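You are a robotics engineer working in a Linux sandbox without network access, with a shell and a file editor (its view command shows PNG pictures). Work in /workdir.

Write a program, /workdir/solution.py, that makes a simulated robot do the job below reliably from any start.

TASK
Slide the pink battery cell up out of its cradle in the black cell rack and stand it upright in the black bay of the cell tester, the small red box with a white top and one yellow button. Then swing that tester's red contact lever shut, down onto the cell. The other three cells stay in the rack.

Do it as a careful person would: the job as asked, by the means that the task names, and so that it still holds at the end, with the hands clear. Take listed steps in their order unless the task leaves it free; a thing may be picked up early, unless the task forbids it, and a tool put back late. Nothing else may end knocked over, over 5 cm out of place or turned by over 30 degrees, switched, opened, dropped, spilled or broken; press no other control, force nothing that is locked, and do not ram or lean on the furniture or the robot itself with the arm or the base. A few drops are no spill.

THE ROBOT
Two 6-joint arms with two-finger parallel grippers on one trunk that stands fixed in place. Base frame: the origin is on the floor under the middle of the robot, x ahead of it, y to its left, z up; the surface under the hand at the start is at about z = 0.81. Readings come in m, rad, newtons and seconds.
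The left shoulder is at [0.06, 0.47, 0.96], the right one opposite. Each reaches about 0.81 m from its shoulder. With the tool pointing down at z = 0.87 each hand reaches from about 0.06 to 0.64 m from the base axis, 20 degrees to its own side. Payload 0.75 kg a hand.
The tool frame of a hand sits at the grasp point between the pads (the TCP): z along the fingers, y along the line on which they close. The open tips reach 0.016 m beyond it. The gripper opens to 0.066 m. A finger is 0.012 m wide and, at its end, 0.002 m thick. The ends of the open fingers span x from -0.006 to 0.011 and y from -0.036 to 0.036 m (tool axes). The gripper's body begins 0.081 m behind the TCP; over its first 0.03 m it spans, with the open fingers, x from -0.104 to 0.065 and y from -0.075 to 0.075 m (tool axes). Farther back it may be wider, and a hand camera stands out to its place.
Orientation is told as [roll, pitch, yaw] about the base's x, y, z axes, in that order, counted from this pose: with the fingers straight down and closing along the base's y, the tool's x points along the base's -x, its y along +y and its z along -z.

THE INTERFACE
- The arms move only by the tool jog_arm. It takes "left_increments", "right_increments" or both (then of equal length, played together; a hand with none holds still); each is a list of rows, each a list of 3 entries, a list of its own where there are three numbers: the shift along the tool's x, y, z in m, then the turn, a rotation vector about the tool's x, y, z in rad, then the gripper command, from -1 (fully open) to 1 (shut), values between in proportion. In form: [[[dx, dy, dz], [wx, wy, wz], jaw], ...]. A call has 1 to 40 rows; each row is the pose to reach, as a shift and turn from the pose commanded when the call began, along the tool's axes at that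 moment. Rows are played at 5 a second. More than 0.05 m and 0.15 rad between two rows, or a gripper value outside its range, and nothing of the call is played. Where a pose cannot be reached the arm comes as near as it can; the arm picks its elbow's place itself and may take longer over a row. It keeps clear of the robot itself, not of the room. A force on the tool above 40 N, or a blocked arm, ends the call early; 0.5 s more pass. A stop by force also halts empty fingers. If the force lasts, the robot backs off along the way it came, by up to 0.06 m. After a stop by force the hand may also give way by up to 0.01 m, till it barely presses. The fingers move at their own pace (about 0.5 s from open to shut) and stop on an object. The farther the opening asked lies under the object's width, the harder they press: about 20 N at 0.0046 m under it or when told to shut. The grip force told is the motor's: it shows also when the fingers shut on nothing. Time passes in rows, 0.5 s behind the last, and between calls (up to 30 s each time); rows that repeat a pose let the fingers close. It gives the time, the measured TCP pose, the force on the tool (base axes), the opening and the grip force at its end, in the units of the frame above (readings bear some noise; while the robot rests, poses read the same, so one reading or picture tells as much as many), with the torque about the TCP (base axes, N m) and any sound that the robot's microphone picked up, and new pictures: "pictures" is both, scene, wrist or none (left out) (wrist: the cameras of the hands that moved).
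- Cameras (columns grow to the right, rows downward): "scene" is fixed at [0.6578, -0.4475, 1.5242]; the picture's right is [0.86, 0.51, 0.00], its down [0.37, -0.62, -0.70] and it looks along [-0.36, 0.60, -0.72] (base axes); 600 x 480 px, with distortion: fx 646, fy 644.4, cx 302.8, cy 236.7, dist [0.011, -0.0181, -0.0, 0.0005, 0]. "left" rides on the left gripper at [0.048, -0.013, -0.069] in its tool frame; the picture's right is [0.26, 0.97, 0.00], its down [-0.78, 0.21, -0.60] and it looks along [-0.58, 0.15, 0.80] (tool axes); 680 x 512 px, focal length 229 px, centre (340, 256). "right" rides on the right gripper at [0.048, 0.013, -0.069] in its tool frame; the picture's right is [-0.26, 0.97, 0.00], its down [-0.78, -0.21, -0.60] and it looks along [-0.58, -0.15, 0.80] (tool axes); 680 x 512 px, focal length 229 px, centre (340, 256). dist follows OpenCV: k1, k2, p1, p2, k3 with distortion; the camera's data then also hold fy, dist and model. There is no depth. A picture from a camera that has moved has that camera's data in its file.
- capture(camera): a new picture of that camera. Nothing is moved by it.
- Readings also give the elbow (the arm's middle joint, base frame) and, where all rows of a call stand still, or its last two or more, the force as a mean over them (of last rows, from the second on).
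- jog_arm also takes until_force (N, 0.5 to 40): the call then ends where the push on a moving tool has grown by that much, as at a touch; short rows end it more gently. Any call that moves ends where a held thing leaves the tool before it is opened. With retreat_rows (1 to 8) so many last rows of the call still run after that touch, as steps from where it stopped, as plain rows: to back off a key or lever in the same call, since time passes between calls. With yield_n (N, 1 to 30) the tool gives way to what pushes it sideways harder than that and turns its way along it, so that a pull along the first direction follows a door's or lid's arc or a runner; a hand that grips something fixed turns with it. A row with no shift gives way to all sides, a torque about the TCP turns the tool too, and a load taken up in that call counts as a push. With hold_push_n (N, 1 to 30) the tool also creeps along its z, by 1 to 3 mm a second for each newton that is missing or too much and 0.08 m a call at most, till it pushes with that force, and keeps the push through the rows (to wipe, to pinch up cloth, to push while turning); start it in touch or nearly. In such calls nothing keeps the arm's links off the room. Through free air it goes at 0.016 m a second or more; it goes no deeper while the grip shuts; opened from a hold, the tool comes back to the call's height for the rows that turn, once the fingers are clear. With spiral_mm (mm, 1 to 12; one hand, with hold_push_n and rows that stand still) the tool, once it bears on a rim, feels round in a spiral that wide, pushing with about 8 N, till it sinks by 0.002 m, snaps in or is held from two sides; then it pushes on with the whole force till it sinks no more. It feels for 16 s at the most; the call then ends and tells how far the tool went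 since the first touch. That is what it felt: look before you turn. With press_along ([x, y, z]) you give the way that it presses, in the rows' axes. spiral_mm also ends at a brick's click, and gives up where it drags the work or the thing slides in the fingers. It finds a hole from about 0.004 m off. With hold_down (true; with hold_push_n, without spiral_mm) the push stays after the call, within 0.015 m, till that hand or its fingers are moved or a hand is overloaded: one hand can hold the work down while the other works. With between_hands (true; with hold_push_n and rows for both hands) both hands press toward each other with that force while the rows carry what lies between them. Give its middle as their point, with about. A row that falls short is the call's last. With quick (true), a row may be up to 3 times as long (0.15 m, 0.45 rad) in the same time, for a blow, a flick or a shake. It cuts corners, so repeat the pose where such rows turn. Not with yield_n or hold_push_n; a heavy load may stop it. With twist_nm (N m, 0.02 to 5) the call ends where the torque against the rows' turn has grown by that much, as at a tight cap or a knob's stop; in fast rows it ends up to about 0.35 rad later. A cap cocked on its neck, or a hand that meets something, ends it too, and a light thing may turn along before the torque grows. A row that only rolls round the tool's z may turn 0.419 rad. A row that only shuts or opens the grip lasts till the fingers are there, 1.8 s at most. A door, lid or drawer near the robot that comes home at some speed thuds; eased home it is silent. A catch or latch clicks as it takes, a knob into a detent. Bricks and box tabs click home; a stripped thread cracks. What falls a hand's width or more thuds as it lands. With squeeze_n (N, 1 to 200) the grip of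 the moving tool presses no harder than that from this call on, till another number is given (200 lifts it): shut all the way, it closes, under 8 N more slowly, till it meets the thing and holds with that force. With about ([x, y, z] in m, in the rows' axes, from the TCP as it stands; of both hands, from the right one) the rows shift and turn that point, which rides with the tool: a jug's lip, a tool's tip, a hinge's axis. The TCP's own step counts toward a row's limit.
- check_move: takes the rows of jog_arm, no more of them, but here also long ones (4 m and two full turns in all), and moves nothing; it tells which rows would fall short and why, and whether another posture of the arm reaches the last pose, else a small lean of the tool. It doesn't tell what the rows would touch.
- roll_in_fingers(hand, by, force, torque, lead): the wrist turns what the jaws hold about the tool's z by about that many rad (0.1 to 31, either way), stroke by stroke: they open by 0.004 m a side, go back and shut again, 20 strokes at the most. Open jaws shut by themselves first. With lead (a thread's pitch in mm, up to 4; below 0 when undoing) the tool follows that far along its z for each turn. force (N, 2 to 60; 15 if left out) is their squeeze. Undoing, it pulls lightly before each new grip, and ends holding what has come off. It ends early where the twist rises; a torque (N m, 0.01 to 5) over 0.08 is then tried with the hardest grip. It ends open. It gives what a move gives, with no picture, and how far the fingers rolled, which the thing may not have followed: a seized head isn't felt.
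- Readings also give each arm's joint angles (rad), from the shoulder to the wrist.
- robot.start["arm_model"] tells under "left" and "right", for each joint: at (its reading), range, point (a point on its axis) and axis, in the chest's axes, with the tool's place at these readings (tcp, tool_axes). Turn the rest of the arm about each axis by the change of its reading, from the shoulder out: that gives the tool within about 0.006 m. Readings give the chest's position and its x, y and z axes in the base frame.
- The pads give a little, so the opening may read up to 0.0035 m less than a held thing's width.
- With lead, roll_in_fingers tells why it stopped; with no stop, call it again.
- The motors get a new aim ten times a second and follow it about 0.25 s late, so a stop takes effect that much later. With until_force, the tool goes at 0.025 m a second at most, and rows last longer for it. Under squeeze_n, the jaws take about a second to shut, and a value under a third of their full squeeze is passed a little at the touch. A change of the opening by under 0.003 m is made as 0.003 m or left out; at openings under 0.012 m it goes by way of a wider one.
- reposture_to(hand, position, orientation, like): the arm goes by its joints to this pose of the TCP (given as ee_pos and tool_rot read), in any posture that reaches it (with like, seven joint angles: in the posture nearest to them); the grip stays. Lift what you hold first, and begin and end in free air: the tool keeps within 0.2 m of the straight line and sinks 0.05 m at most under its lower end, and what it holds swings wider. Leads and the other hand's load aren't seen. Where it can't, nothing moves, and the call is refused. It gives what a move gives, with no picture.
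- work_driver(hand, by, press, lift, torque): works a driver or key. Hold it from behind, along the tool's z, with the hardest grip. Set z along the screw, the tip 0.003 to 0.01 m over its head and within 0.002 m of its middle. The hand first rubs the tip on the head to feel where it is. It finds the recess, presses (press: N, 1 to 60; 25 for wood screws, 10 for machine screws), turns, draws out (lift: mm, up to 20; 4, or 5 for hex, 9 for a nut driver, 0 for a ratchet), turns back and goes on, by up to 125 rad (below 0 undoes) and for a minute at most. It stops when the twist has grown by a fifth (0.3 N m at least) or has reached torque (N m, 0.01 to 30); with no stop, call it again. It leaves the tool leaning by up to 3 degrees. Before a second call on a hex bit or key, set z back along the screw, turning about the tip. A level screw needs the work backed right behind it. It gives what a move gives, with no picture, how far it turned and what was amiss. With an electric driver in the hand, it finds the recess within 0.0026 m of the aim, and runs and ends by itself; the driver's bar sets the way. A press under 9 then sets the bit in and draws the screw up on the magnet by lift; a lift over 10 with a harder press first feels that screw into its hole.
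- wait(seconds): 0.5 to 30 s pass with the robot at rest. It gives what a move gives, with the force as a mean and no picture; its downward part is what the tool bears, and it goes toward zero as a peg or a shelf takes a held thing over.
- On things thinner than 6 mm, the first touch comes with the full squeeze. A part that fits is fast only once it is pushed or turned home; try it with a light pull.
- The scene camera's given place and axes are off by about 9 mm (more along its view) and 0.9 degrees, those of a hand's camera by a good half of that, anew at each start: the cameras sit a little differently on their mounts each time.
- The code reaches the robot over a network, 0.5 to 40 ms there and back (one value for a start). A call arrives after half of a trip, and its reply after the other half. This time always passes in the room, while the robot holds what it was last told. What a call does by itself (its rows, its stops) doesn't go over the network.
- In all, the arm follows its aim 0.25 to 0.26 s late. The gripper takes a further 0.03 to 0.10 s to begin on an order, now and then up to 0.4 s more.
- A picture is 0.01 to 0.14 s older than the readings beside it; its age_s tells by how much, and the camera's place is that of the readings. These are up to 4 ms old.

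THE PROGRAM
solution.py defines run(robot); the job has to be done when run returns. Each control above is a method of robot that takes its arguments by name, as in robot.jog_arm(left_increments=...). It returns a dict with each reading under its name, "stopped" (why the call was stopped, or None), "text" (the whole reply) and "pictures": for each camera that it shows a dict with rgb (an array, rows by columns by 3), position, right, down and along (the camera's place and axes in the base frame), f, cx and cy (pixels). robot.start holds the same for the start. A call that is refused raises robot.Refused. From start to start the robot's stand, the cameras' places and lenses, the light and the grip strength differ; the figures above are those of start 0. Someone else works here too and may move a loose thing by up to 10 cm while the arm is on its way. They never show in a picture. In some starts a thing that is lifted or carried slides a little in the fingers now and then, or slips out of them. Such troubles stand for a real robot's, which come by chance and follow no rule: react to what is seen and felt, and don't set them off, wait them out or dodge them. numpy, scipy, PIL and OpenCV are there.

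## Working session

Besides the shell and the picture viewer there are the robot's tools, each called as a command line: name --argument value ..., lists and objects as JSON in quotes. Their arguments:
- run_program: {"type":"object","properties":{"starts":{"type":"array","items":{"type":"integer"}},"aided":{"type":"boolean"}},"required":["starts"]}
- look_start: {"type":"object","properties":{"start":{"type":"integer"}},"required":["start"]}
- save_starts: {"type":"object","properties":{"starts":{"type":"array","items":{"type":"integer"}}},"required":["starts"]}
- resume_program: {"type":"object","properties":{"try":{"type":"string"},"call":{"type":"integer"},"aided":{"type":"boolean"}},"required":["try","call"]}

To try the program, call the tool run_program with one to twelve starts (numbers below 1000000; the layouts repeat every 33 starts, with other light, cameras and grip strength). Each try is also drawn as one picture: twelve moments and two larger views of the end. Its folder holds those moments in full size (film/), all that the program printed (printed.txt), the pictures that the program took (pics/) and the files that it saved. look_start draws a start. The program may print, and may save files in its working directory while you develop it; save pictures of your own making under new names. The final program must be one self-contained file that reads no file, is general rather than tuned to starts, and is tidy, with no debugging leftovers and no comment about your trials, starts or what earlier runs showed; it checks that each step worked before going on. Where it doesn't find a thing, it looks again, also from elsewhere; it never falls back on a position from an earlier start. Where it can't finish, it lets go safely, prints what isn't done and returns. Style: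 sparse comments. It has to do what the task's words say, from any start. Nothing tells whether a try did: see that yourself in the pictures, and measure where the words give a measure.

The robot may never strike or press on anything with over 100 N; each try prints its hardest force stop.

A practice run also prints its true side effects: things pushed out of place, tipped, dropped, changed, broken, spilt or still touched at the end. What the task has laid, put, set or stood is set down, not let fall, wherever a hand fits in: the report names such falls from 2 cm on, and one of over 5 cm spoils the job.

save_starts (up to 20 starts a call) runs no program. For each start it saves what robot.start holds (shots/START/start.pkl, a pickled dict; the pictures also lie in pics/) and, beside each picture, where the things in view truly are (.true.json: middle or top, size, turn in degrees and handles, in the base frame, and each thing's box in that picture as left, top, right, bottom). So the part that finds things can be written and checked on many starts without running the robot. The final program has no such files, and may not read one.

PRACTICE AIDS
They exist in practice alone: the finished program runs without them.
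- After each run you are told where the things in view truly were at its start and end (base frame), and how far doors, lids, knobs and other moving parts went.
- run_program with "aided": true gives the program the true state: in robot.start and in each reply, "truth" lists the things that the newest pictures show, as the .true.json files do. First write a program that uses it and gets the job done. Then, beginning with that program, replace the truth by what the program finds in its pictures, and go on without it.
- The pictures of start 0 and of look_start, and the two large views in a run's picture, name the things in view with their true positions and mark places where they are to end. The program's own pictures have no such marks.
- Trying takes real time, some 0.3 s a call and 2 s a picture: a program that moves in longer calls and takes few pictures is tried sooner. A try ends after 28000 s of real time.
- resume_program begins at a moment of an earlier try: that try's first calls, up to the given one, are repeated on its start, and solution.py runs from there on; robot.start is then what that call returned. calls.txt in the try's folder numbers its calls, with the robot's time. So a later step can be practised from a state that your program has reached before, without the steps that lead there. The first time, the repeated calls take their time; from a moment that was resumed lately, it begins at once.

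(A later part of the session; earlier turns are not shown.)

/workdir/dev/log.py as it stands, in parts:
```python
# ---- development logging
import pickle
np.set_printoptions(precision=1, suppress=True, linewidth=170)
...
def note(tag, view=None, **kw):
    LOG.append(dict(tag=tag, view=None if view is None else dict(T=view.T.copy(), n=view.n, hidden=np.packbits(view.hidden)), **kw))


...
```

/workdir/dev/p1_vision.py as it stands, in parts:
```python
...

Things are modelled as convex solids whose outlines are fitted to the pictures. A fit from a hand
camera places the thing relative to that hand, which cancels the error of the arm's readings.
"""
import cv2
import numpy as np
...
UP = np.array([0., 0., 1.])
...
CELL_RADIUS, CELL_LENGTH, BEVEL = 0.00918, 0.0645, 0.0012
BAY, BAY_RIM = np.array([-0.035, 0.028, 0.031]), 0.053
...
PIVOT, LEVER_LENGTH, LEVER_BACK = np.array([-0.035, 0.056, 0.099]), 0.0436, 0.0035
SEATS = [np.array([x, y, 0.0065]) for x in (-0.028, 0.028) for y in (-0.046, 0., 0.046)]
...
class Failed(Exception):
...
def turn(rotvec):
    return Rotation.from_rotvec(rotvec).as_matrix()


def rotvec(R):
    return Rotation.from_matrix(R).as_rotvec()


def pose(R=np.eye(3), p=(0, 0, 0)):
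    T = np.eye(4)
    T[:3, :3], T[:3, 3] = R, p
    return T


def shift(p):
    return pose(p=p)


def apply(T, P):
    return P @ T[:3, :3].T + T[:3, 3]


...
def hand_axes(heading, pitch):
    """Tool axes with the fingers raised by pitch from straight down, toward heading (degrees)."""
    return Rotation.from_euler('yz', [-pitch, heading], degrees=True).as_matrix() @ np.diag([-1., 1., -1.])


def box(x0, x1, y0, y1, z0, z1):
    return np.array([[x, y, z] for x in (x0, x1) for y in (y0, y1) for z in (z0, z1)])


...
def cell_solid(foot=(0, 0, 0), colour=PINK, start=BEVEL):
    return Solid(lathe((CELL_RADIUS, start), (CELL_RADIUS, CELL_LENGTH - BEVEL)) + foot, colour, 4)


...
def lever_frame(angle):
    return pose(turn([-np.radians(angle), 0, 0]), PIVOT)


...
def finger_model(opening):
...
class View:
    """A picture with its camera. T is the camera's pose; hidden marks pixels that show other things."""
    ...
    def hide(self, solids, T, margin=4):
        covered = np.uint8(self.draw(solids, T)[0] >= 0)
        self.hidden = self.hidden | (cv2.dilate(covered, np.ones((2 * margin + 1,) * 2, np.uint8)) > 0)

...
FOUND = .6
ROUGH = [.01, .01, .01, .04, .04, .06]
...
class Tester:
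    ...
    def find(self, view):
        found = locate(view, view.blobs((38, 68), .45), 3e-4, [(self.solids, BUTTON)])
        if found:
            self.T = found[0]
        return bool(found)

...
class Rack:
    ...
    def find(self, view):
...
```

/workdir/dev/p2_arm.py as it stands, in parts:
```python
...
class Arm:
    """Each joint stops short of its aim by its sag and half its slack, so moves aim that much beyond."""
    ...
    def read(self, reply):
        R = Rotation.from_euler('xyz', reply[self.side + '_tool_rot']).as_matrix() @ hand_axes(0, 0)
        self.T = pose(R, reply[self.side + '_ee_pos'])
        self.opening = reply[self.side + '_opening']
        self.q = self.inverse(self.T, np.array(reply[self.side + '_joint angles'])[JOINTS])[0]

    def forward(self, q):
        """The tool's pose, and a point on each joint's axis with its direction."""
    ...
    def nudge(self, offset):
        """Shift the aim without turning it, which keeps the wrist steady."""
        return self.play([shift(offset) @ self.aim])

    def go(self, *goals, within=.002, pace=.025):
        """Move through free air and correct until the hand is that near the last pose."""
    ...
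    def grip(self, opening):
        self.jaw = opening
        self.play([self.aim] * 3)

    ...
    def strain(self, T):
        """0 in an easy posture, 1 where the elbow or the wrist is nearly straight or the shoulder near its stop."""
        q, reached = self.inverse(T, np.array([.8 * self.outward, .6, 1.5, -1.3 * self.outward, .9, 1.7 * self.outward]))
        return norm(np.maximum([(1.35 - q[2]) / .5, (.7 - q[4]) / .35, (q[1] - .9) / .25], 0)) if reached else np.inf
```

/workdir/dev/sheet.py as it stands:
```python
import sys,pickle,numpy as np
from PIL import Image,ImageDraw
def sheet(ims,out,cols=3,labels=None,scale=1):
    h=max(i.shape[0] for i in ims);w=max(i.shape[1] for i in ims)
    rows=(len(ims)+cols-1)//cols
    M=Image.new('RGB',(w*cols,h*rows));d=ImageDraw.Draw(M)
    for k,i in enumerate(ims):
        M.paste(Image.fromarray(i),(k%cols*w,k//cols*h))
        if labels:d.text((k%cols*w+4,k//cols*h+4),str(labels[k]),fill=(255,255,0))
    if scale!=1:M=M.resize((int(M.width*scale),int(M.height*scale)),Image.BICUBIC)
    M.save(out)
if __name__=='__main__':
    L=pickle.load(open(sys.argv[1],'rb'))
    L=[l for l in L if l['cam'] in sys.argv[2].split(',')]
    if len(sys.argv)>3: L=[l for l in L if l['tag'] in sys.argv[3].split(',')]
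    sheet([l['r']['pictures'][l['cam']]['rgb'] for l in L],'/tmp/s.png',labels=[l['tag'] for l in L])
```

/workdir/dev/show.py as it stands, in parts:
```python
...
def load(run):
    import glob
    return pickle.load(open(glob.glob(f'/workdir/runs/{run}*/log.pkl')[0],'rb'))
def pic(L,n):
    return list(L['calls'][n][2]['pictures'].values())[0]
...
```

```bash
cd /workdir && sed -i 's/np.array(\[.8 \* self.outward, .6, 1.5, -1.3 \* self.outward, .9, 1.7 \* self.outward\])/np.array([.8, .6, 1.5, -1.3, .9, 1.7])/' dev/p2_arm.py && cat > dev/p3_job.py <<'E'


# ---------------------------------------------------------------- stances

PINCH, GRIP_HEIGHT = np.array([.003, 0, .008]), .046
FINGERTIP = np.array([.004, 0, .011])
GRASP_OPENING, RELEASE_OPENING = .031, .023
HEADINGS, PITCHES = np.arange(-40, 41, 4), (54, 58, 62, 66, 70)
DEPTH = BAY_RIM - BAY[2]


def standing(T, point, heading, back=0., up=0.):
    """Upright frame at a point of a thing, facing the heading, then moved back and up."""
    R = turn(np.cross(UP, T[:3, 2])) @ turn(np.radians(heading) * UP)
    return pose(R, apply(T, point)) @ shift([-back, 0, up])


def hand_on(pitch, point=PINCH, height=GRIP_HEIGHT):
    """The tool's pose in an upright frame, with that point of the tool at that height."""
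    R = hand_axes(0, pitch)
    return pose(R, height * UP - R @ point)


def lever_push(angle, gap=0.):
    """Where the fingertip lies on the lever's back, in the tester's frame."""
    return apply(lever_frame(angle), np.array([0, -.035, LEVER_BACK + .0065 + gap]))


@functools.lru_cache
def hand_planes(opening):
    parts = [s.points for s in finger_model(opening)] + [box(-.104, .065, -.075, .075, -.14, -.081)]
    return [ConvexHull(points).equations for points in parts]


def crowding(T, opening, obstacles):
    """0 where the hand has room, 1 where it all but touches something."""
    local = apply(inv(T), obstacles)
    gap = min((local @ E[:, :3].T + E[:, 3]).max(1).min() for E in hand_planes(opening))
    return max(.006 - gap, 0) / .005


def best_heading(arm, hands, opening, obstacles):
    """Cost and heading of the easiest stance; hands gives the poses that a heading calls for."""
    def cost(heading):
        poses = hands(heading)
        return (max(map(arm.strain, poses)) ** 2 + max(crowding(T, opening, obstacles) for T in poses) ** 2
                + (heading / 80) ** 2)
    return min((cost(heading), heading) for heading in HEADINGS)


# ---------------------------------------------------------------- the job

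class Job:
    def __init__(self, robot):
        self.robot = robot
        self.arms = [Arm(robot, 'left'), Arm(robot, 'right')]
        self.tester, self.rack = Tester(), Rack()
        self.arm = None
        self.held = None

    def obstacles(self):
        return np.vstack([self.tester.obstacles(), self.rack.obstacles()])

    def bay_stance(self, arm, hand):
        return best_heading(arm, lambda h: [standing(self.tester.T, BAY, h, up=up) @ hand for up in (0, DEPTH)],
                            RELEASE_OPENING, self.obstacles())

    def plan_transfer(self):
        """The arm, its pose on the cell and its heading at the rack that suit both rack and bay best."""
        plans = []
        for arm in self.arms:
            for pitch in PITCHES:
                hand = hand_on(pitch)
                cost, heading = best_heading(arm, lambda h: [standing(self.rack.T, SEATS[self.rack.seat], h) @ hand],
                                             GRASP_OPENING, self.obstacles())
                cost += self.bay_stance(arm, hand)[0] + ((pitch - 60) / 30) ** 2 + .1 * (arm is not self.arm)
                plans.append((cost, arm, hand, heading))
        cost, *plan = min(plans, key=lambda p: p[0])
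        if np.isinf(cost):
            raise Failed('no arm reaches both the rack and the bay')
        return plan

    def park(self, arm):
        if arm.T[1, 3] * arm.outward < .34 or arm.T[0, 3] > .38:
            high = pose(arm.T[:3, :3], [min(arm.T[0, 3], .42), arm.T[1, 3], max(arm.T[2, 3], 1.02)])
            arm.go(high, pose(hand_axes(0, 25), [.32, .38 * arm.outward, 1.07]), within=.03)

    def use(self, arm):
        if arm is not self.arm:
            for other in self.arms:
                if other is not arm:
                    self.park(other)
            self.arm = arm

    def look(self):
        view = self.arm.look()
        if self.held is not None:
            T, share = fit(view, [cell_solid()], self.arm.T @ self.held, [.004, .001, .006, .02, .08, .001])
            if share < FOUND:
                raise Failed('the cell is no longer in the fingers')
            self.held = inv(self.arm.T) @ T
            view.hide([cell_solid()], T)
        return view

    def follow(self, thing, view):
        """Fit the thing anew. Gives how far it is from where it was thought to be."""
        before = thing.T
        T, share = fit(view, thing.solids, before, ROUGH)
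        if share > FOUND:
            thing.T = T
        elif not thing.find(view):
            return np.inf
        return norm(thing.T[:3, 3] - before[:3, 3])

    def survey(self):
        views = [View(self.robot.start['pictures']['scene'])] + [arm.look() for arm in self.arms]
        for thing in (self.tester, self.rack):
            if not any(thing.find(view) for view in views):
                raise Failed(f'the {thing.name} was not found')

    def overlook(self, arm, spot):
        self.use(arm)
        arm.go(standing(shift(spot), np.zeros(3), -8 * arm.outward, .1, .14) @ hand_on(36, height=0), within=.02)
        return self.look()

    def take_cell(self):
        rack = self.rack
        for _ in range(5):
            arm = self.plan_transfer()[0]
            arm.jaw = .04
            view = self.overlook(arm, apply(rack.T, SEATS[rack.seat] + GRIP_HEIGHT * UP))
            self.tester.find(view)
            if not rack.find(view):
                continue
            arm, hand, heading = self.plan_transfer()
            print(arm.side, heading, np.degrees(np.arccos(-hand[2, 2])))
            if arm is not self.arm:
                continue

            def at(back=0., up=0.):
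                return standing(rack.T, SEATS[rack.seat], heading, back, up) @ hand

            for back, up, opening, leeway in ((.065, .05, .04, .04), (.03, 0, GRASP_OPENING, .012), (0, 0, GRASP_OPENING, .006)):
                arm.jaw = opening
                arm.go(at(back, up), pace=.008 + back / 4)
                if self.follow(rack, self.look()) > leeway:
                    break
            else:
                arm.go(at(), within=.0012, pace=.008)
                arm.grip(0)
                if not .013 < arm.opening < .021:
                    raise Failed('the fingers missed the cell')
                for up in (.012, .034):
                    arm.move(at(up=up), pace=.004, free=False)
                self.held = inv(hand)
                return
        raise Failed('the cell could not be reached')

    def foot(self, heading):
        """The held cell's foot from the middle of the bay's rim."""
        return (self.arm.T @ self.held)[:3, 3] - apply(self.tester.T, BAY + DEPTH * UP)

    def place_cell(self):
        arm, tester = self.arm, self.tester
        self.follow(tester, self.look())
        heading = self.bay_stance(arm, inv(self.held))[1]
        print('bay heading', heading)

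        def at(back=0., up=0.):
            return standing(tester.T, BAY + DEPTH * UP, heading, back, up) @ inv(self.held)

        away = arm.T @ self.held @ shift([-.05, 0, .015]) @ inv(self.held)
        arm.go(away, at(.06, .012), within=.01, pace=.015)
        self.follow(tester, self.look())
        arm.go(at(.025, .012), pace=.01)
        self.follow(tester, self.look())
        arm.go(at(0, .006), within=.004, pace=.006)
        self.follow(tester, self.look())
        up = tester.T[:3, 2]
        pressed = 0
        for _ in range(40):
            foot = self.foot(heading)
            height = foot @ up
            miss = foot - height * up
            print('   foot', foot * 1e3, 'pressed %.1f' % (pressed * 1e3))
            if height < -.004 or pressed > .008:
                break
            sink = .0015 if height > .003 or height < 0 or norm(miss) < .0006 else 0
            arm.nudge(-miss - sink * up)
            pressed = max(pressed + sink + self.foot(heading) @ up - height, 0) * (height < .002)
        self.look()
        if height > -.004:
            raise Failed('rim')
        arm.move(shift(-(DEPTH + height + .001) * up) @ arm.T, pace=.003, free=False)
        print('   foot', self.foot(heading) * 1e3)
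        arm.look()
        arm.grip(RELEASE_OPENING)
        self.held = None
        hand = inv(standing(tester.T, BAY, heading)) @ arm.T
        arm.go(standing(tester.T, BAY, heading, .04, .005) @ hand, within=.005, pace=.008)
        self.follow(tester, self.look())

    def shut_lever(self):
        tester = self.tester
        plans = []
        for arm in self.arms:
            for pitch in PITCHES:
                hand = hand_on(pitch, FINGERTIP, 0)
                cost, heading = best_heading(arm, lambda h: [standing(tester.T, lever_push(a), h) @ hand for a in (90, 0)],
                                             0, self.rack.obstacles())
                plans.append((cost + ((pitch - 60) / 30) ** 2 + .5 * (arm is not self.arm), arm, hand, heading))
        cost, arm, hand, heading = min(plans, key=lambda p: p[0])
        print('lever', arm.side, heading, np.degrees(np.arccos(-hand[2, 2])), cost)
        if arm is not self.arm:
            tester.find(self.overlook(arm, apply(tester.T, PIVOT * [1, 1, .5])))

        def at(angle, gap=0., back=0., up=0.):
            return standing(tester.T, lever_push(angle, gap), heading, back, up) @ hand

        arm.jaw = 0
        arm.go(at(95, .008, .05, -.02), within=.004)
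        self.follow(tester, self.look())
        arm.go(at(95, .008, .02), at(95, .008), pace=.01)
        self.look()
        for a, b in ((95, 60), (60, 30), (30, 10), (10, 0)):
            arm.move(*(at(x) for x in np.linspace(a, b, 5)), pace=.004, free=False)
            self.look()
        for _ in range(4):
            arm.nudge(-.004 * UP)
            self.look()
        arm.move(at(0, .015), at(0, .015, .05), pace=.008, free=False)
        self.follow(tester, self.look())
        self.park(arm)


def run(robot):
    job = Job(robot)
    try:
        job.survey()
        job.take_cell()
        job.place_cell()
        job.shut_lever()
    except Failed as problem:
        print('Not done:', problem)
E
sed -i 's/^import cv2$/import functools\n\nimport cv2/' dev/p1_vision.py
cat >> dev/log.py <<'E'


_fit = fit
def fit(view, solids, guess, doubt):
    T, share = _fit(view, solids, guess, doubt)
    if 'TAP' in globals() and sys._getframe(1).f_code.co_name not in ('locate', '<listcomp>'):
        note('fit', view, solids=[(s.points, s.colour, s.layer, s.traced) for s in solids], T=T, share=share, guess=guess, doubt=doubt)
        D = inv(guess) @ T
        print(view.n, 'fit', len(solids), '%.2f' % share, D[:3, 3] * 1e3, np.degrees(rotvec(D[:3, :3])))
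    return T, share


_move = Arm.move
def move(self, *goals, **kw):
    r = _move(self, *goals, **kw)
    g = goals[-1]
    print(len(TAP.calls) - 1, 'move', self.side[0], g[:3, 3] * 1e3, 'err', (self.T[:3, 3] - g[:3, 3]) * 1e3, '%.1f deg' % np.degrees(norm(rotvec(self.T[:3, :3] @ g[:3, :3].T))),
          'F', TAP.calls[-1][2].get(self.side + '_force'), 'q %.2f %.2f' % (self.q[2], self.q[4]))
    return r
Arm.move = move
E
sed -i 's/^import pickle$/import pickle, sys/' dev/log.py
cat > build.sh <<'E'
cd /workdir && cat dev/p1_vision.py dev/p2_arm.py dev/p3_job.py $( [ "$1" = final ] || echo dev/log.py ) > solution.py && python3 -c "import ast;ast.parse(open('solution.py').read())"
E
sh build.sh; cat > dev/plan1.py <<'E'
import sys,time,pickle
ns={};exec(''.join(open('/workdir/dev/'+f).read() for f in('p1_vision.py','p2_arm.py','p3_job.py')),ns);globals().update(ns)
class R:pass
r=R();r.start=pickle.load(open('/workdir/shots/0/start.pkl','rb'))
j=Job(r)
for y in (-.1,-.05,0):
    j.tester.T=shift([.57,y,.81]);j.rack.T=shift([.55,y+.18,.81]);j.rack.seat=1;j.rack.cells={0:0,1:0,2:0,5:0}
    t=time.time();arm,hand,h=j.plan_transfer();c,hb=j.bay_stance(arm,hand)
    Tr=standing(j.rack.T,SEATS[1],h)@hand;Tb=standing(j.tester.T,BAY,hb,up=DEPTH)@hand
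    print(y,arm.side,round(np.degrees(np.arccos(-hand[2,2]))),h,hb,'strain %.2f %.2f crowd %.2f %.2f'%(arm.strain(Tr),arm.strain(Tb),crowding(Tr,GRASP_OPENING,j.obstacles()),crowding(Tb,RELEASE_OPENING,j.obstacles())),'%.1fs'%(time.time()-t))
for h in range(-24,13,4):
    print(h,[round(6-5*crowding(standing(j.tester.T,BAY,h,up=u)@hand_on(62),RELEASE_OPENING,j.obstacles()),1) for u in(0,.011,.022)])
E
python3 dev/plan1.py
```

```text
-0.1 right 70 16 16 strain 1.11 0.25 crowd 0.31 0.03 1.4s
-0.05 left 70 0 0 strain 0.00 0.92 crowd 0.00 0.80 1.4s
0 left 70 0 8 strain 0.00 0.55 crowd 0.00 0.38 1.5s
-24 [np.float64(-5.1), np.float64(-4.6), np.float64(-4.8)]
-20 [np.float64(-4.4), np.float64(-4.7), np.float64(-4.6)]
-16 [np.float64(-5.0), np.float64(-5.2), np.float64(-3.1)]
-12 [np.float64(-3.7), np.float64(-3.8), np.float64(-1.7)]
-8 [np.float64(-2.7), np.float64(-2.5), np.float64(-0.4)]
-4 [np.float64(-1.5), np.float64(-1.2), np.float64(0.8)]
0 [np.float64(-0.4), np.float64(-0.1), np.float64(2.0)]
4 [np.float64(0.8), np.float64(1.0), np.float64(3.1)]
8 [np.float64(2.1), np.float64(2.0), np.float64(4.0)]
12 [np.float64(3.0), np.float64(2.8), np.float64(4.7)]
```

```bash
cd /workdir && python3 - <<'E'
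s=open('dev/p3_job.py').read()
s=s.replace("""                            RELEASE_OPENING, self.obstacles())""","""                            2 * CELL_RADIUS - .002, self.obstacles())""")
s=s.replace("GRASP_OPENING, RELEASE_OPENING = .031, .023","GRASP_OPENING, RELEASE_OPENING = .031, .022")
open('dev/p3_job.py','w').write(s)
E
sh build.sh; python3 dev/plan1.py | head -3
```

```text
-0.1 right 70 16 12 strain 1.11 0.07 crowd 0.31 0.10 1.3s
-0.05 left 70 0 -4 strain 0.00 0.68 crowd 0.00 0.95 1.4s
0 left 70 0 4 strain 0.00 0.37 crowd 0.00 0.49 1.5s
```

run_program --starts '[2]' --aided true

```text
start 2: the program ran to its end; ended at 46 s after 39 calls; force stops 0; side effects: cell is still touched; picture: runs/008_start2/film.png
truly, at the start (base frame, m): battery cell middle [0.522, 0.13, 0.849], turned -90.0 degrees; cell tester bay top [0.535, -0.022, 0.841], turned -90.0 degrees; cell tester bay contact lever middle [0.535, 0.009, 0.93], turned to 95.0 degrees (shut 0.0, open 95.0); battery cell middle [0.522, 0.176, 0.849], turned -90.0 degrees; battery cell middle [0.522, 0.084, 0.849], turned -90.0 degrees; cell rack middle [0.55, 0.13, 0.823], turned -90.0 degrees; battery cell middle [0.578, 0.176, 0.849], turned -90.0 degrees; cell tester test button middle [0.54, -0.082, 0.843], slid to -0.0 (shut 0.0, open 0.003); cell tester middle [0.57, -0.05, 0.862], turned -90.0 degrees; clamp meter middle [0.526, -0.317, 0.827], turned -168.0 degrees; second power console voltage knob middle [0.691, 0.27, 0.925], turned to -0.0 degrees (shut 0.0, open 228.0); second desk left drawer middle [0.482, 0.31, 0.691], slid to 0.0 (shut 0.0, open 0.32)
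truly, at the end (base frame, m): battery cell middle [0.537, -0.023, 0.894], turned -81.0 degrees; cell tester bay top [0.535, -0.022, 0.841], turned -90.0 degrees; cell tester bay contact lever middle [0.535, 0.009, 0.93], turned to 95.0 degrees (shut 0.0, open 95.0); cell tester test button middle [0.54, -0.082, 0.844], slid to -0.0 (shut 0.0, open 0.003); cell tester middle [0.57, -0.05, 0.862], turned -90.0 degrees; battery cell middle [0.519, 0.086, 0.849], turned -91.0 degrees; cell rack middle [0.548, 0.132, 0.823], turned -91.0 degrees; battery cell middle [0.521, 0.178, 0.849], turned -91.0 degrees; battery cell middle [0.577, 0.177, 0.849], turned -91.0 degrees; second power console direct current switch middle [0.695, -0.24, 0.91], turned to -7.0 degrees (shut -7.0, open 7.0); clamp meter middle [0.526, -0.317, 0.827], turned -168.0 degrees; clamp meter second range knob middle [0.525, -0.315, 0.854], turned to 0.0 degrees (shut 0.0, open 150.0); second power console voltage knob middle [0.691, 0.27, 0.925], turned to -0.0 degrees (shut 0.0, open 228.0); second clamp meter jaw trigger middle [0.56, -0.361, 0.827], turned to -0.0 degrees (shut 0.0, open 28.0); second desk right drawer middle [0.482, -0.29, 0.691], slid to 0.0 (shut 0.0, open 0.32); second power console direct voltage knob middle [0.691, -0.34, 0.93], turned to 0.0 degrees (shut 0.0, open 240.0)
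truly, parts that move: cell tester bay contact lever turns from 0 (shut) to 95 (open) degrees: 95 at the start, 95 to 95 on the way, 95 at the end; cell tester test button slides from 0 (shut) to 3 (open) mm: -0 at the start, -0 to -0 on the way, -0 at the end; second power console voltage knob turns from 0 (shut) to 228 (open) degrees: -0 at the start, -0 to -0 on the way, -0 at the end; second desk left drawer slides from 0 (shut) to 320 (open) mm: 0 at the start, 0 to 0 on the way, 0 at the end; second clamp meter jaw trigger turns from 0 (shut) to 28 (open) degrees: -0 at the start, -0 to -0 on the way, -0 at the end; second power console direct voltage knob turns from 0 (shut) to 240 (open) degrees: 0 at the start, 0 to 0 on the way, 0 at the end; second desk right drawer slides from 0 (shut) to 320 (open) mm: 0 at the start, 0 to 0 on the way, 0 at the end; second power console direct current switch turns from -7 (shut) to 7 (open) degrees: -7 at the start, -7 to -7 on the way, -7 at the end
, 7.2] q 2.10 1.19
4 move l [ 442.4  141.6 1010.3] err [-1.7  1.2 -4.4] 0.8 deg F [0.6, -2.6, 6.6] q 1.61 0.91
left 0 70.0
6 move l [451.4 134.7 914. ] err [-0.6 -2.4 -2.6] 0.2 deg F [2.9, -1.2, 4.9] q 1.92 0.93
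7 move l [451.4 134.7 914. ] err [1.1 0.3 0.5] 0.3 deg F [6.4, -12.1, -7.6] q 1.92 0.94
8 fit 15 0.83 [ 5.  -0.9  4.4] [-1.1 -1.  -0.5]
9 move l [489.7 135.  866.6] err [ 1.4  0.9 -0.3] 0.3 deg F [-9.4, 8.3, 6.2] q 1.84 0.90
10 fit 15 0.88 [-0.5  0.2  0.5] [-0.2 -0.2 -0.2]
11 move l [518.9 135.5 867.2] err [-0.5 -2.8 -0.8] 0.5 deg F [-9.0, 9.4, 6.2] q 1.76 0.86
12 move l [518.9 135.5 867.2] err [-0.1  0.5 -1.9] 0.2 deg F [9.2, -12.1, -9.6] q 1.76 0.87
13 fit 15 0.72 [ 0.2 -1.2 -0.4] [-0.1 -0.  -0.1]
14 move l [519.1 134.4 866.8] err [ 1.3 -0.4  0.9] 0.4 deg F [-3.0, 5.0, -4.5] q 1.75 0.87
15 move l [519.1 134.4 866.8] err [ 0.3  0.1 -0.2] 0.3 deg F [9.3, -10.4, -8.5] q 1.76 0.87
17 move l [519.  134.8 878.8] err [-0.5  0.2 -1. ] 0.2 deg F [6.0, -7.0, -10.8] q 1.77 0.86
18 move l [518.8 135.5 900.8] err [-0.2 -0.2 -2.2] 0.1 deg F [-0.5, 0.3, -9.6] q 1.76 0.85
19 fit 1 0.86 [-0.5 -0.3  0.7] [-0.1 -0.   0. ]
19 fit 13 0.87 [-0.4 -0.8  8. ] [-1.  -0.6 -1. ]
bay heading 0
20 move l [474.8 -13.5 929.7] err [ 1.2  1.9 -6.2] 0.5 deg F [-8.3, 20.8, 2.5] q 1.19 1.03
21 fit 1 0.89 [-0.2 -0.1 -0.6] [-0.  -1.5 -0. ]
21 fit 13 0.92 [-2.  -1.5 -7.7] [ 0.2 -0.1  0.3]
22 move l [509.  -15.9 923. ] err [ 1.1  0.3 -2.8] 0.5 deg F [-12.1, 20.6, 3.4] q 1.04 0.99
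23 move l [509.  -15.9 923. ] err [-0.7  0.1 -5.2] 0.6 deg F [13.1, -22.8, -7.5] q 1.04 0.99
24 move l [509.  -15.9 923. ] err [-1.5  1.7 -4.9] 0.6 deg F [10.0, -16.1, -8.2] q 1.06 0.99
25 move l [509.  -15.9 923. ] err [-0.9  0.5 -1.5] 0.3 deg F [-0.6, 1.5, -5.0] q 1.05 0.99
26 fit 1 0.83 [ 0.5  0.  -0.2] [ 0.1 -1.1 -0. ]
26 fit 13 0.88 [-1.  -1.  -0.4] [-0.   0.2  0.2]
27 move l [533.8 -17.1 917.1] err [-0.1  1.3  2.3] 0.5 deg F [-13.3, 20.8, 2.7] q 0.93 0.97
28 fit 1 0.84 [-0.2 -0.1  0.2] [-0.3  0.8  0. ]
28 fit 13 0.86 [ 0.  -0.9  0.1] [ 0.   0.1 -0.1]
   foot [-0.5  2.2  8.3] pressed 0.0
   foot [0.6 0.3 6.5] pressed 0.0
   foot [0.3 0.1 5.5] pressed 0.0
   foot [ 0.7 -0.7  3.6] pressed 0.0
   foot [ 0.5 -1.2  2.3] pressed 0.0
   foot [-0.6  1.  -3. ] pressed 0.0
   foot [-0.6  1.  -3.1] pressed 1.4
   foot [ 0.4 -0.4 -1. ] pressed 5.0
   foot [ 0.1 -0.7 -2.2] pressed 5.3
   foot [ 0.3 -0.8 -1.9] pressed 7.1
   foot [ 0.5 -0.7 -1.7] pressed 8.7
39 fit 1 0.90 [-0.1 -0.   0.5] [-0.3  1.3  0. ]
Not done: rim
```

```bash
cd /workdir && cat > dev/j5.py <<'E'
import sys;sys.path.insert(0,'/workdir/dev')
import numpy as np,pickle
from show import load
ns={};exec(open('/workdir/dev/p1_vision.py').read()+open('/workdir/dev/p2_arm.py').read(),ns);globals().update(ns)
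L=load(sys.argv[1]);side=sys.argv[2]
class R:pass
r=R();r.start=L['calls'][0][2]
a=Arm(r,side);C=a.T.copy()
print(r.start[side+'_ee_pos'],r.start[side+'_tool_rot'])
for i,(name,kw,rep) in enumerate(L['calls']):
    if name in('jog_arm','wait'):
        if side+'_increments' in kw:
            rows=kw[side+'_increments'];C=C@pose(turn(rows[-1][1]),rows[-1][0])
        a.read(rep)
        if int(sys.argv[3])<=i<=int(sys.argv[4]):
          T,p,ax=a.forward(a.q);e=Rotation.from_matrix(C[:3,:3]@hand_axes(0,0)).as_euler('xyz')
          print(i,*['%.0f'%x for x in e*1e3],'|',*['%d'%round(x*1e3) for x in np.array(rep[side+'_joint angles'])[[4,5,6]]],'|',*['%d'%round(x*100) for x in ax[3:]@rep[side+'_torque']],'|',*['%.0f'%x for x in rep[side+'_force']])
E
python3 dev/j5.py 007_start1 left 50 112
```

```text
[0.3194, 0.1542, 1.0508] [0.01, 0.007, 0.002]
50 18 -1073 -105 | -1183 874 1590 | 13 47 10 | 4 -8 4
51 18 -1073 -105 | -1183 874 1590 | 11 46 6 | 4 -7 5
52 22 -1073 -109 | -1190 874 1590 | 15 42 8 | 1 -2 5
53 25 -1072 -113 | -1190 874 1590 | 12 44 6 | 2 -4 5
54 29 -1072 -117 | -1190 874 1587 | 2 35 3 | 1 -2 4
55 33 -1072 -122 | -1190 874 1587 | -3 34 0 | 2 -3 5
56 36 -1072 -126 | -1190 874 1587 | -3 35 2 | 2 -2 3
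57 40 -1072 -130 | -1190 874 1583 | -8 33 -3 | 1 -2 4
58 44 -1072 -134 | -1190 874 1583 | -4 36 -4 | 0 -2 4
59 47 -1072 -138 | -1190 874 1578 | -6 39 -5 | 2 -2 4
60 51 -1072 -142 | -1190 874 1578 | -6 37 0 | 1 -2 4
61 55 -1072 -147 | -1190 874 1573 | -5 32 -3 | 2 -2 4
62 58 -1072 -151 | -1190 874 1573 | -6 37 0 | 1 -2 4
63 62 -1072 -155 | -1190 874 1569 | -5 36 1 | 2 -3 4
64 66 -1071 -159 | -1190 874 1569 | -3 33 0 | 1 -2 5
65 69 -1071 -163 | -1190 874 1569 | -4 40 -2 | 1 -1 3
66 73 -1071 -167 | -1190 874 1567 | 5 44 7 | 3 -4 6
67 77 -1071 -172 | -1190 874 1567 | 2 46 3 | 1 -3 5
68 80 -1071 -176 | -1190 874 1567 | 6 41 6 | 2 -4 4
69 84 -1071 -180 | -1190 874 1557 | 5 -21 6 | -3 5 4
70 88 -1071 -184 | -1190 874 1557 | 3 -25 4 | -2 5 3
71 91 -1070 -188 | -1190 874 1557 | 1 -20 2 | -3 5 3
72 95 -1070 -192 | -1190 874 1557 | 2 -21 1 | -2 5 3
73 98 -1070 -197 | -1190 874 1557 | 2 -24 5 | -3 5 2
74 102 -1070 -201 | -1190 874 1553 | -3 37 2 | 0 -3 4
75 106 -1070 -205 | -1190 874 1548 | -8 32 -5 | 1 -2 4
76 109 -1069 -209 | -1190 874 1548 | -9 35 -3 | 1 -2 4
77 113 -1069 -213 | -1190 873 1546 | 0 47 2 | 3 -7 4
78 117 -1069 -217 | -1190 873 1546 | 4 45 5 | 3 -7 4
79 120 -1069 -221 | -1189 873 1536 | -8 24 0 | -5 8 3
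80 124 -1068 -226 | -1189 873 1534 | -9 26 -6 | -5 7 4
81 127 -1068 -230 | -1189 873 1534 | -12 30 -9 | -4 6 3
82 127 -1066 -229 | -1189 873 1534 | -8 30 -7 | -5 8 2
83 127 -1064 -229 | -1189 873 1534 | -10 28 -4 | -4 7 3
84 126 -1062 -228 | -1189 873 1534 | 1 43 0 | 1 -3 4
85 126 -1060 -228 | -1180 874 1524 | -13 -28 -9 | -8 14 1
86 125 -1058 -227 | -1176 874 1522 | -10 -6 -2 | -6 10 2
87 125 -1056 -227 | -1176 874 1522 | -9 -6 -6 | -6 11 2
88 124 -1054 -226 | -1176 874 1522 | -10 -11 -5 | -5 10 2
89 124 -1052 -226 | -1164 874 1508 | -8 -38 -5 | -10 17 2
90 123 -1050 -225 | -1164 874 1508 | -8 -38 -5 | -9 16 0
91 123 -1048 -225 | -1164 874 1508 | -8 -38 -5 | -9 18 2
92 123 -1046 -224 | -1164 874 1508 | -2 -37 -2 | -9 15 0
93 122 -1044 -224 | -1155 874 1496 | -9 -45 -4 | -13 22 0
94 122 -1042 -223 | -1145 874 1485 | -9 -45 -6 | -14 23 -0
95 121 -1040 -223 | -1145 874 1485 | -5 -45 -4 | -12 22 0
96 121 -1038 -222 | -1145 874 1485 | -7 -46 -6 | -12 22 0
97 121 -1036 -222 | -1145 874 1485 | -8 -42 -5 | -12 21 0
98 120 -1034 -221 | -1129 878 1480 | -7 -46 -5 | -14 21 -1
99 120 -1032 -221 | -1129 878 1480 | -7 -46 -1 | -12 21 -0
100 119 -1030 -220 | -1126 878 1475 | -10 -48 -4 | -13 22 -0
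101 119 -1029 -220 | -1126 878 1475 | -12 -46 -9 | -13 23 1
102 119 -1027 -219 | -1126 878 1475 | -12 -47 -8 | -14 23 1
103 118 -1025 -219 | -1126 878 1475 | -14 -46 -10 | -14 22 0
104 118 -1023 -218 | -1114 878 1461 | -11 -7 -6 | -10 16 0
105 117 -1021 -218 | -1114 878 1461 | -12 -5 -8 | -11 16 1
106 117 -1019 -218 | -1114 878 1461 | -10 2 -3 | -10 16 1
107 117 -1017 -217 | -1114 878 1461 | -12 -2 -5 | -11 16 0
108 116 -1015 -217 | -1096 888 1442 | -10 -42 -3 | -13 23 -0
109 116 -1013 -216 | -1094 890 1442 | -9 -47 -3 | -13 23 -0
110 116 -1011 -216 | -1094 890 1442 | -11 -43 -4 | -14 23 0
111 115 -1009 -215 | -1094 888 1442 | -16 43 -12 | -5 4 2
112 115 -1009 -215 | -1094 888 1443 | -13 43 -9 | -4 4 2
```

```bash
cd /workdir && cat > dev/tr.py <<'E'
import sys;sys.path.insert(0,'/workdir/dev')
from show import *
np.set_printoptions(precision=1,suppress=True,linewidth=200)
L=load(sys.argv[1])
for i,(name,kw,rep) in enumerate(L['calls']):
    if name=='capture' and 'truth' in rep:
        t=rep['truth'];o=str(i)
        cells=[x for x in t if x['name']=='battery cell']
        if cells:
            c=min(cells,key=lambda x:min(np.hypot(x['centre'][0]-y['centre'][0],x['centre'][1]-y['centre'][1]) if y is not x else 9 for y in cells)*0-(x['centre'][2]>.852)*9+(x is not cells[0]))
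            o+=' cell %s yaw %s tilt %s'%(c['centre'],c['yaw'],c['tilt'])
        for x in t:
            if x['name'] in('cell rack','cell tester'):o+=' %s %s %s'%(x['name'][5:],x['centre'],x['yaw'])
            if x['name'].endswith('contact lever'):o+=' lever %s'%x['now']
        N=[n for n in L['notes'] if n['view'] and n['view']['n']==i]
        c=[n for n in N if len(n['solids'])==1];b=[n for n in N if len(n['solids'])==13]
        if c and b:
            D=inv(b[0]['T']@shift(BAY))@c[0]['T'];o+=' | foot %s mid %s'%(D[:3,3]*1e3,apply(D,np.array([0,0,.03225]))*1e3)
        print(o)
E
python3 dev/tr.py 008_start2; python3 - <<'E'
import sys;sys.path.insert(0,'/workdir/dev')
from show import *
L=load('008_start2')
sheet([cv2.resize(pic(L,n)['rgb'][0:330,230:480],None,fx=1.6,fy=1.6,interpolation=cv2.INTER_CUBIC) for n in (13,19,28,39)],'/tmp/s.png',cols=4)
E
```

```text
1 cell [0.522, 0.13, 0.849] yaw -90.0 tilt 0 lever 95.0 rack [0.55, 0.13, 0.823] -90.0 tester [0.57, -0.05, 0.862] -90.0
2 cell [0.522, 0.13, 0.849] yaw -90.0 tilt 0 lever 95.0 rack [0.55, 0.13, 0.823] -90.0 tester [0.57, -0.05, 0.862] -90.0
5 cell [0.522, 0.13, 0.849] yaw -90.0 tilt 0 lever 95.0 rack [0.55, 0.13, 0.823] -90.0 tester [0.57, -0.05, 0.862] -90.0
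8 cell [0.522, 0.13, 0.849] yaw -90.0 tilt 0 lever 95.0 rack [0.55, 0.13, 0.823] -90.0 tester [0.57, -0.05, 0.862] -90.0
10 cell [0.522, 0.13, 0.849] yaw -90.0 tilt 0 lever 95.0 rack [0.55, 0.13, 0.823] -90.0 tester [0.57, -0.05, 0.862] -90.0
13 cell [0.522, 0.13, 0.849] yaw -90.0 tilt 0 lever 95.0 rack [0.55, 0.13, 0.823] -90.0 tester [0.57, -0.05, 0.862] -90.0
19 cell [0.522, 0.131, 0.882] yaw -90.0 tilt 0 lever 95.0 rack [0.548, 0.132, 0.823] -91.0 tester [0.57, -0.05, 0.862] -90.0 | foot [-11.8 150.    7.4] mid [-12.  150.   39.6]
21 cell [0.479, -0.016, 0.908] yaw -81.0 tilt 1 lever 95.0 tester [0.57, -0.05, 0.862] -90.0 rack [0.548, 0.132, 0.823] -91.0 | foot [-56.3   6.3  35. ] mid [-57.3   6.3  67.2]
26 cell [0.511, -0.019, 0.906] yaw -81.0 tilt 1 lever 95.0 tester [0.57, -0.05, 0.862] -90.0 rack [0.548, 0.132, 0.823] -91.0 | foot [-24.7   2.8  32.6] mid [-25.3   2.6  64.8]
28 cell [0.536, -0.02, 0.904] yaw -80.0 tilt 2 lever 95.0 tester [0.57, -0.05, 0.862] -90.0 rack [0.548, 0.132, 0.823] -91.0 | foot [-0.5  2.  30.4] mid [-0.1  2.3 62.6]
39 cell [0.537, -0.023, 0.894] yaw -81.0 tilt 2 lever 95.0 tester [0.57, -0.05, 0.862] -90.0 rack [0.548, 0.132, 0.823] -91.0
```

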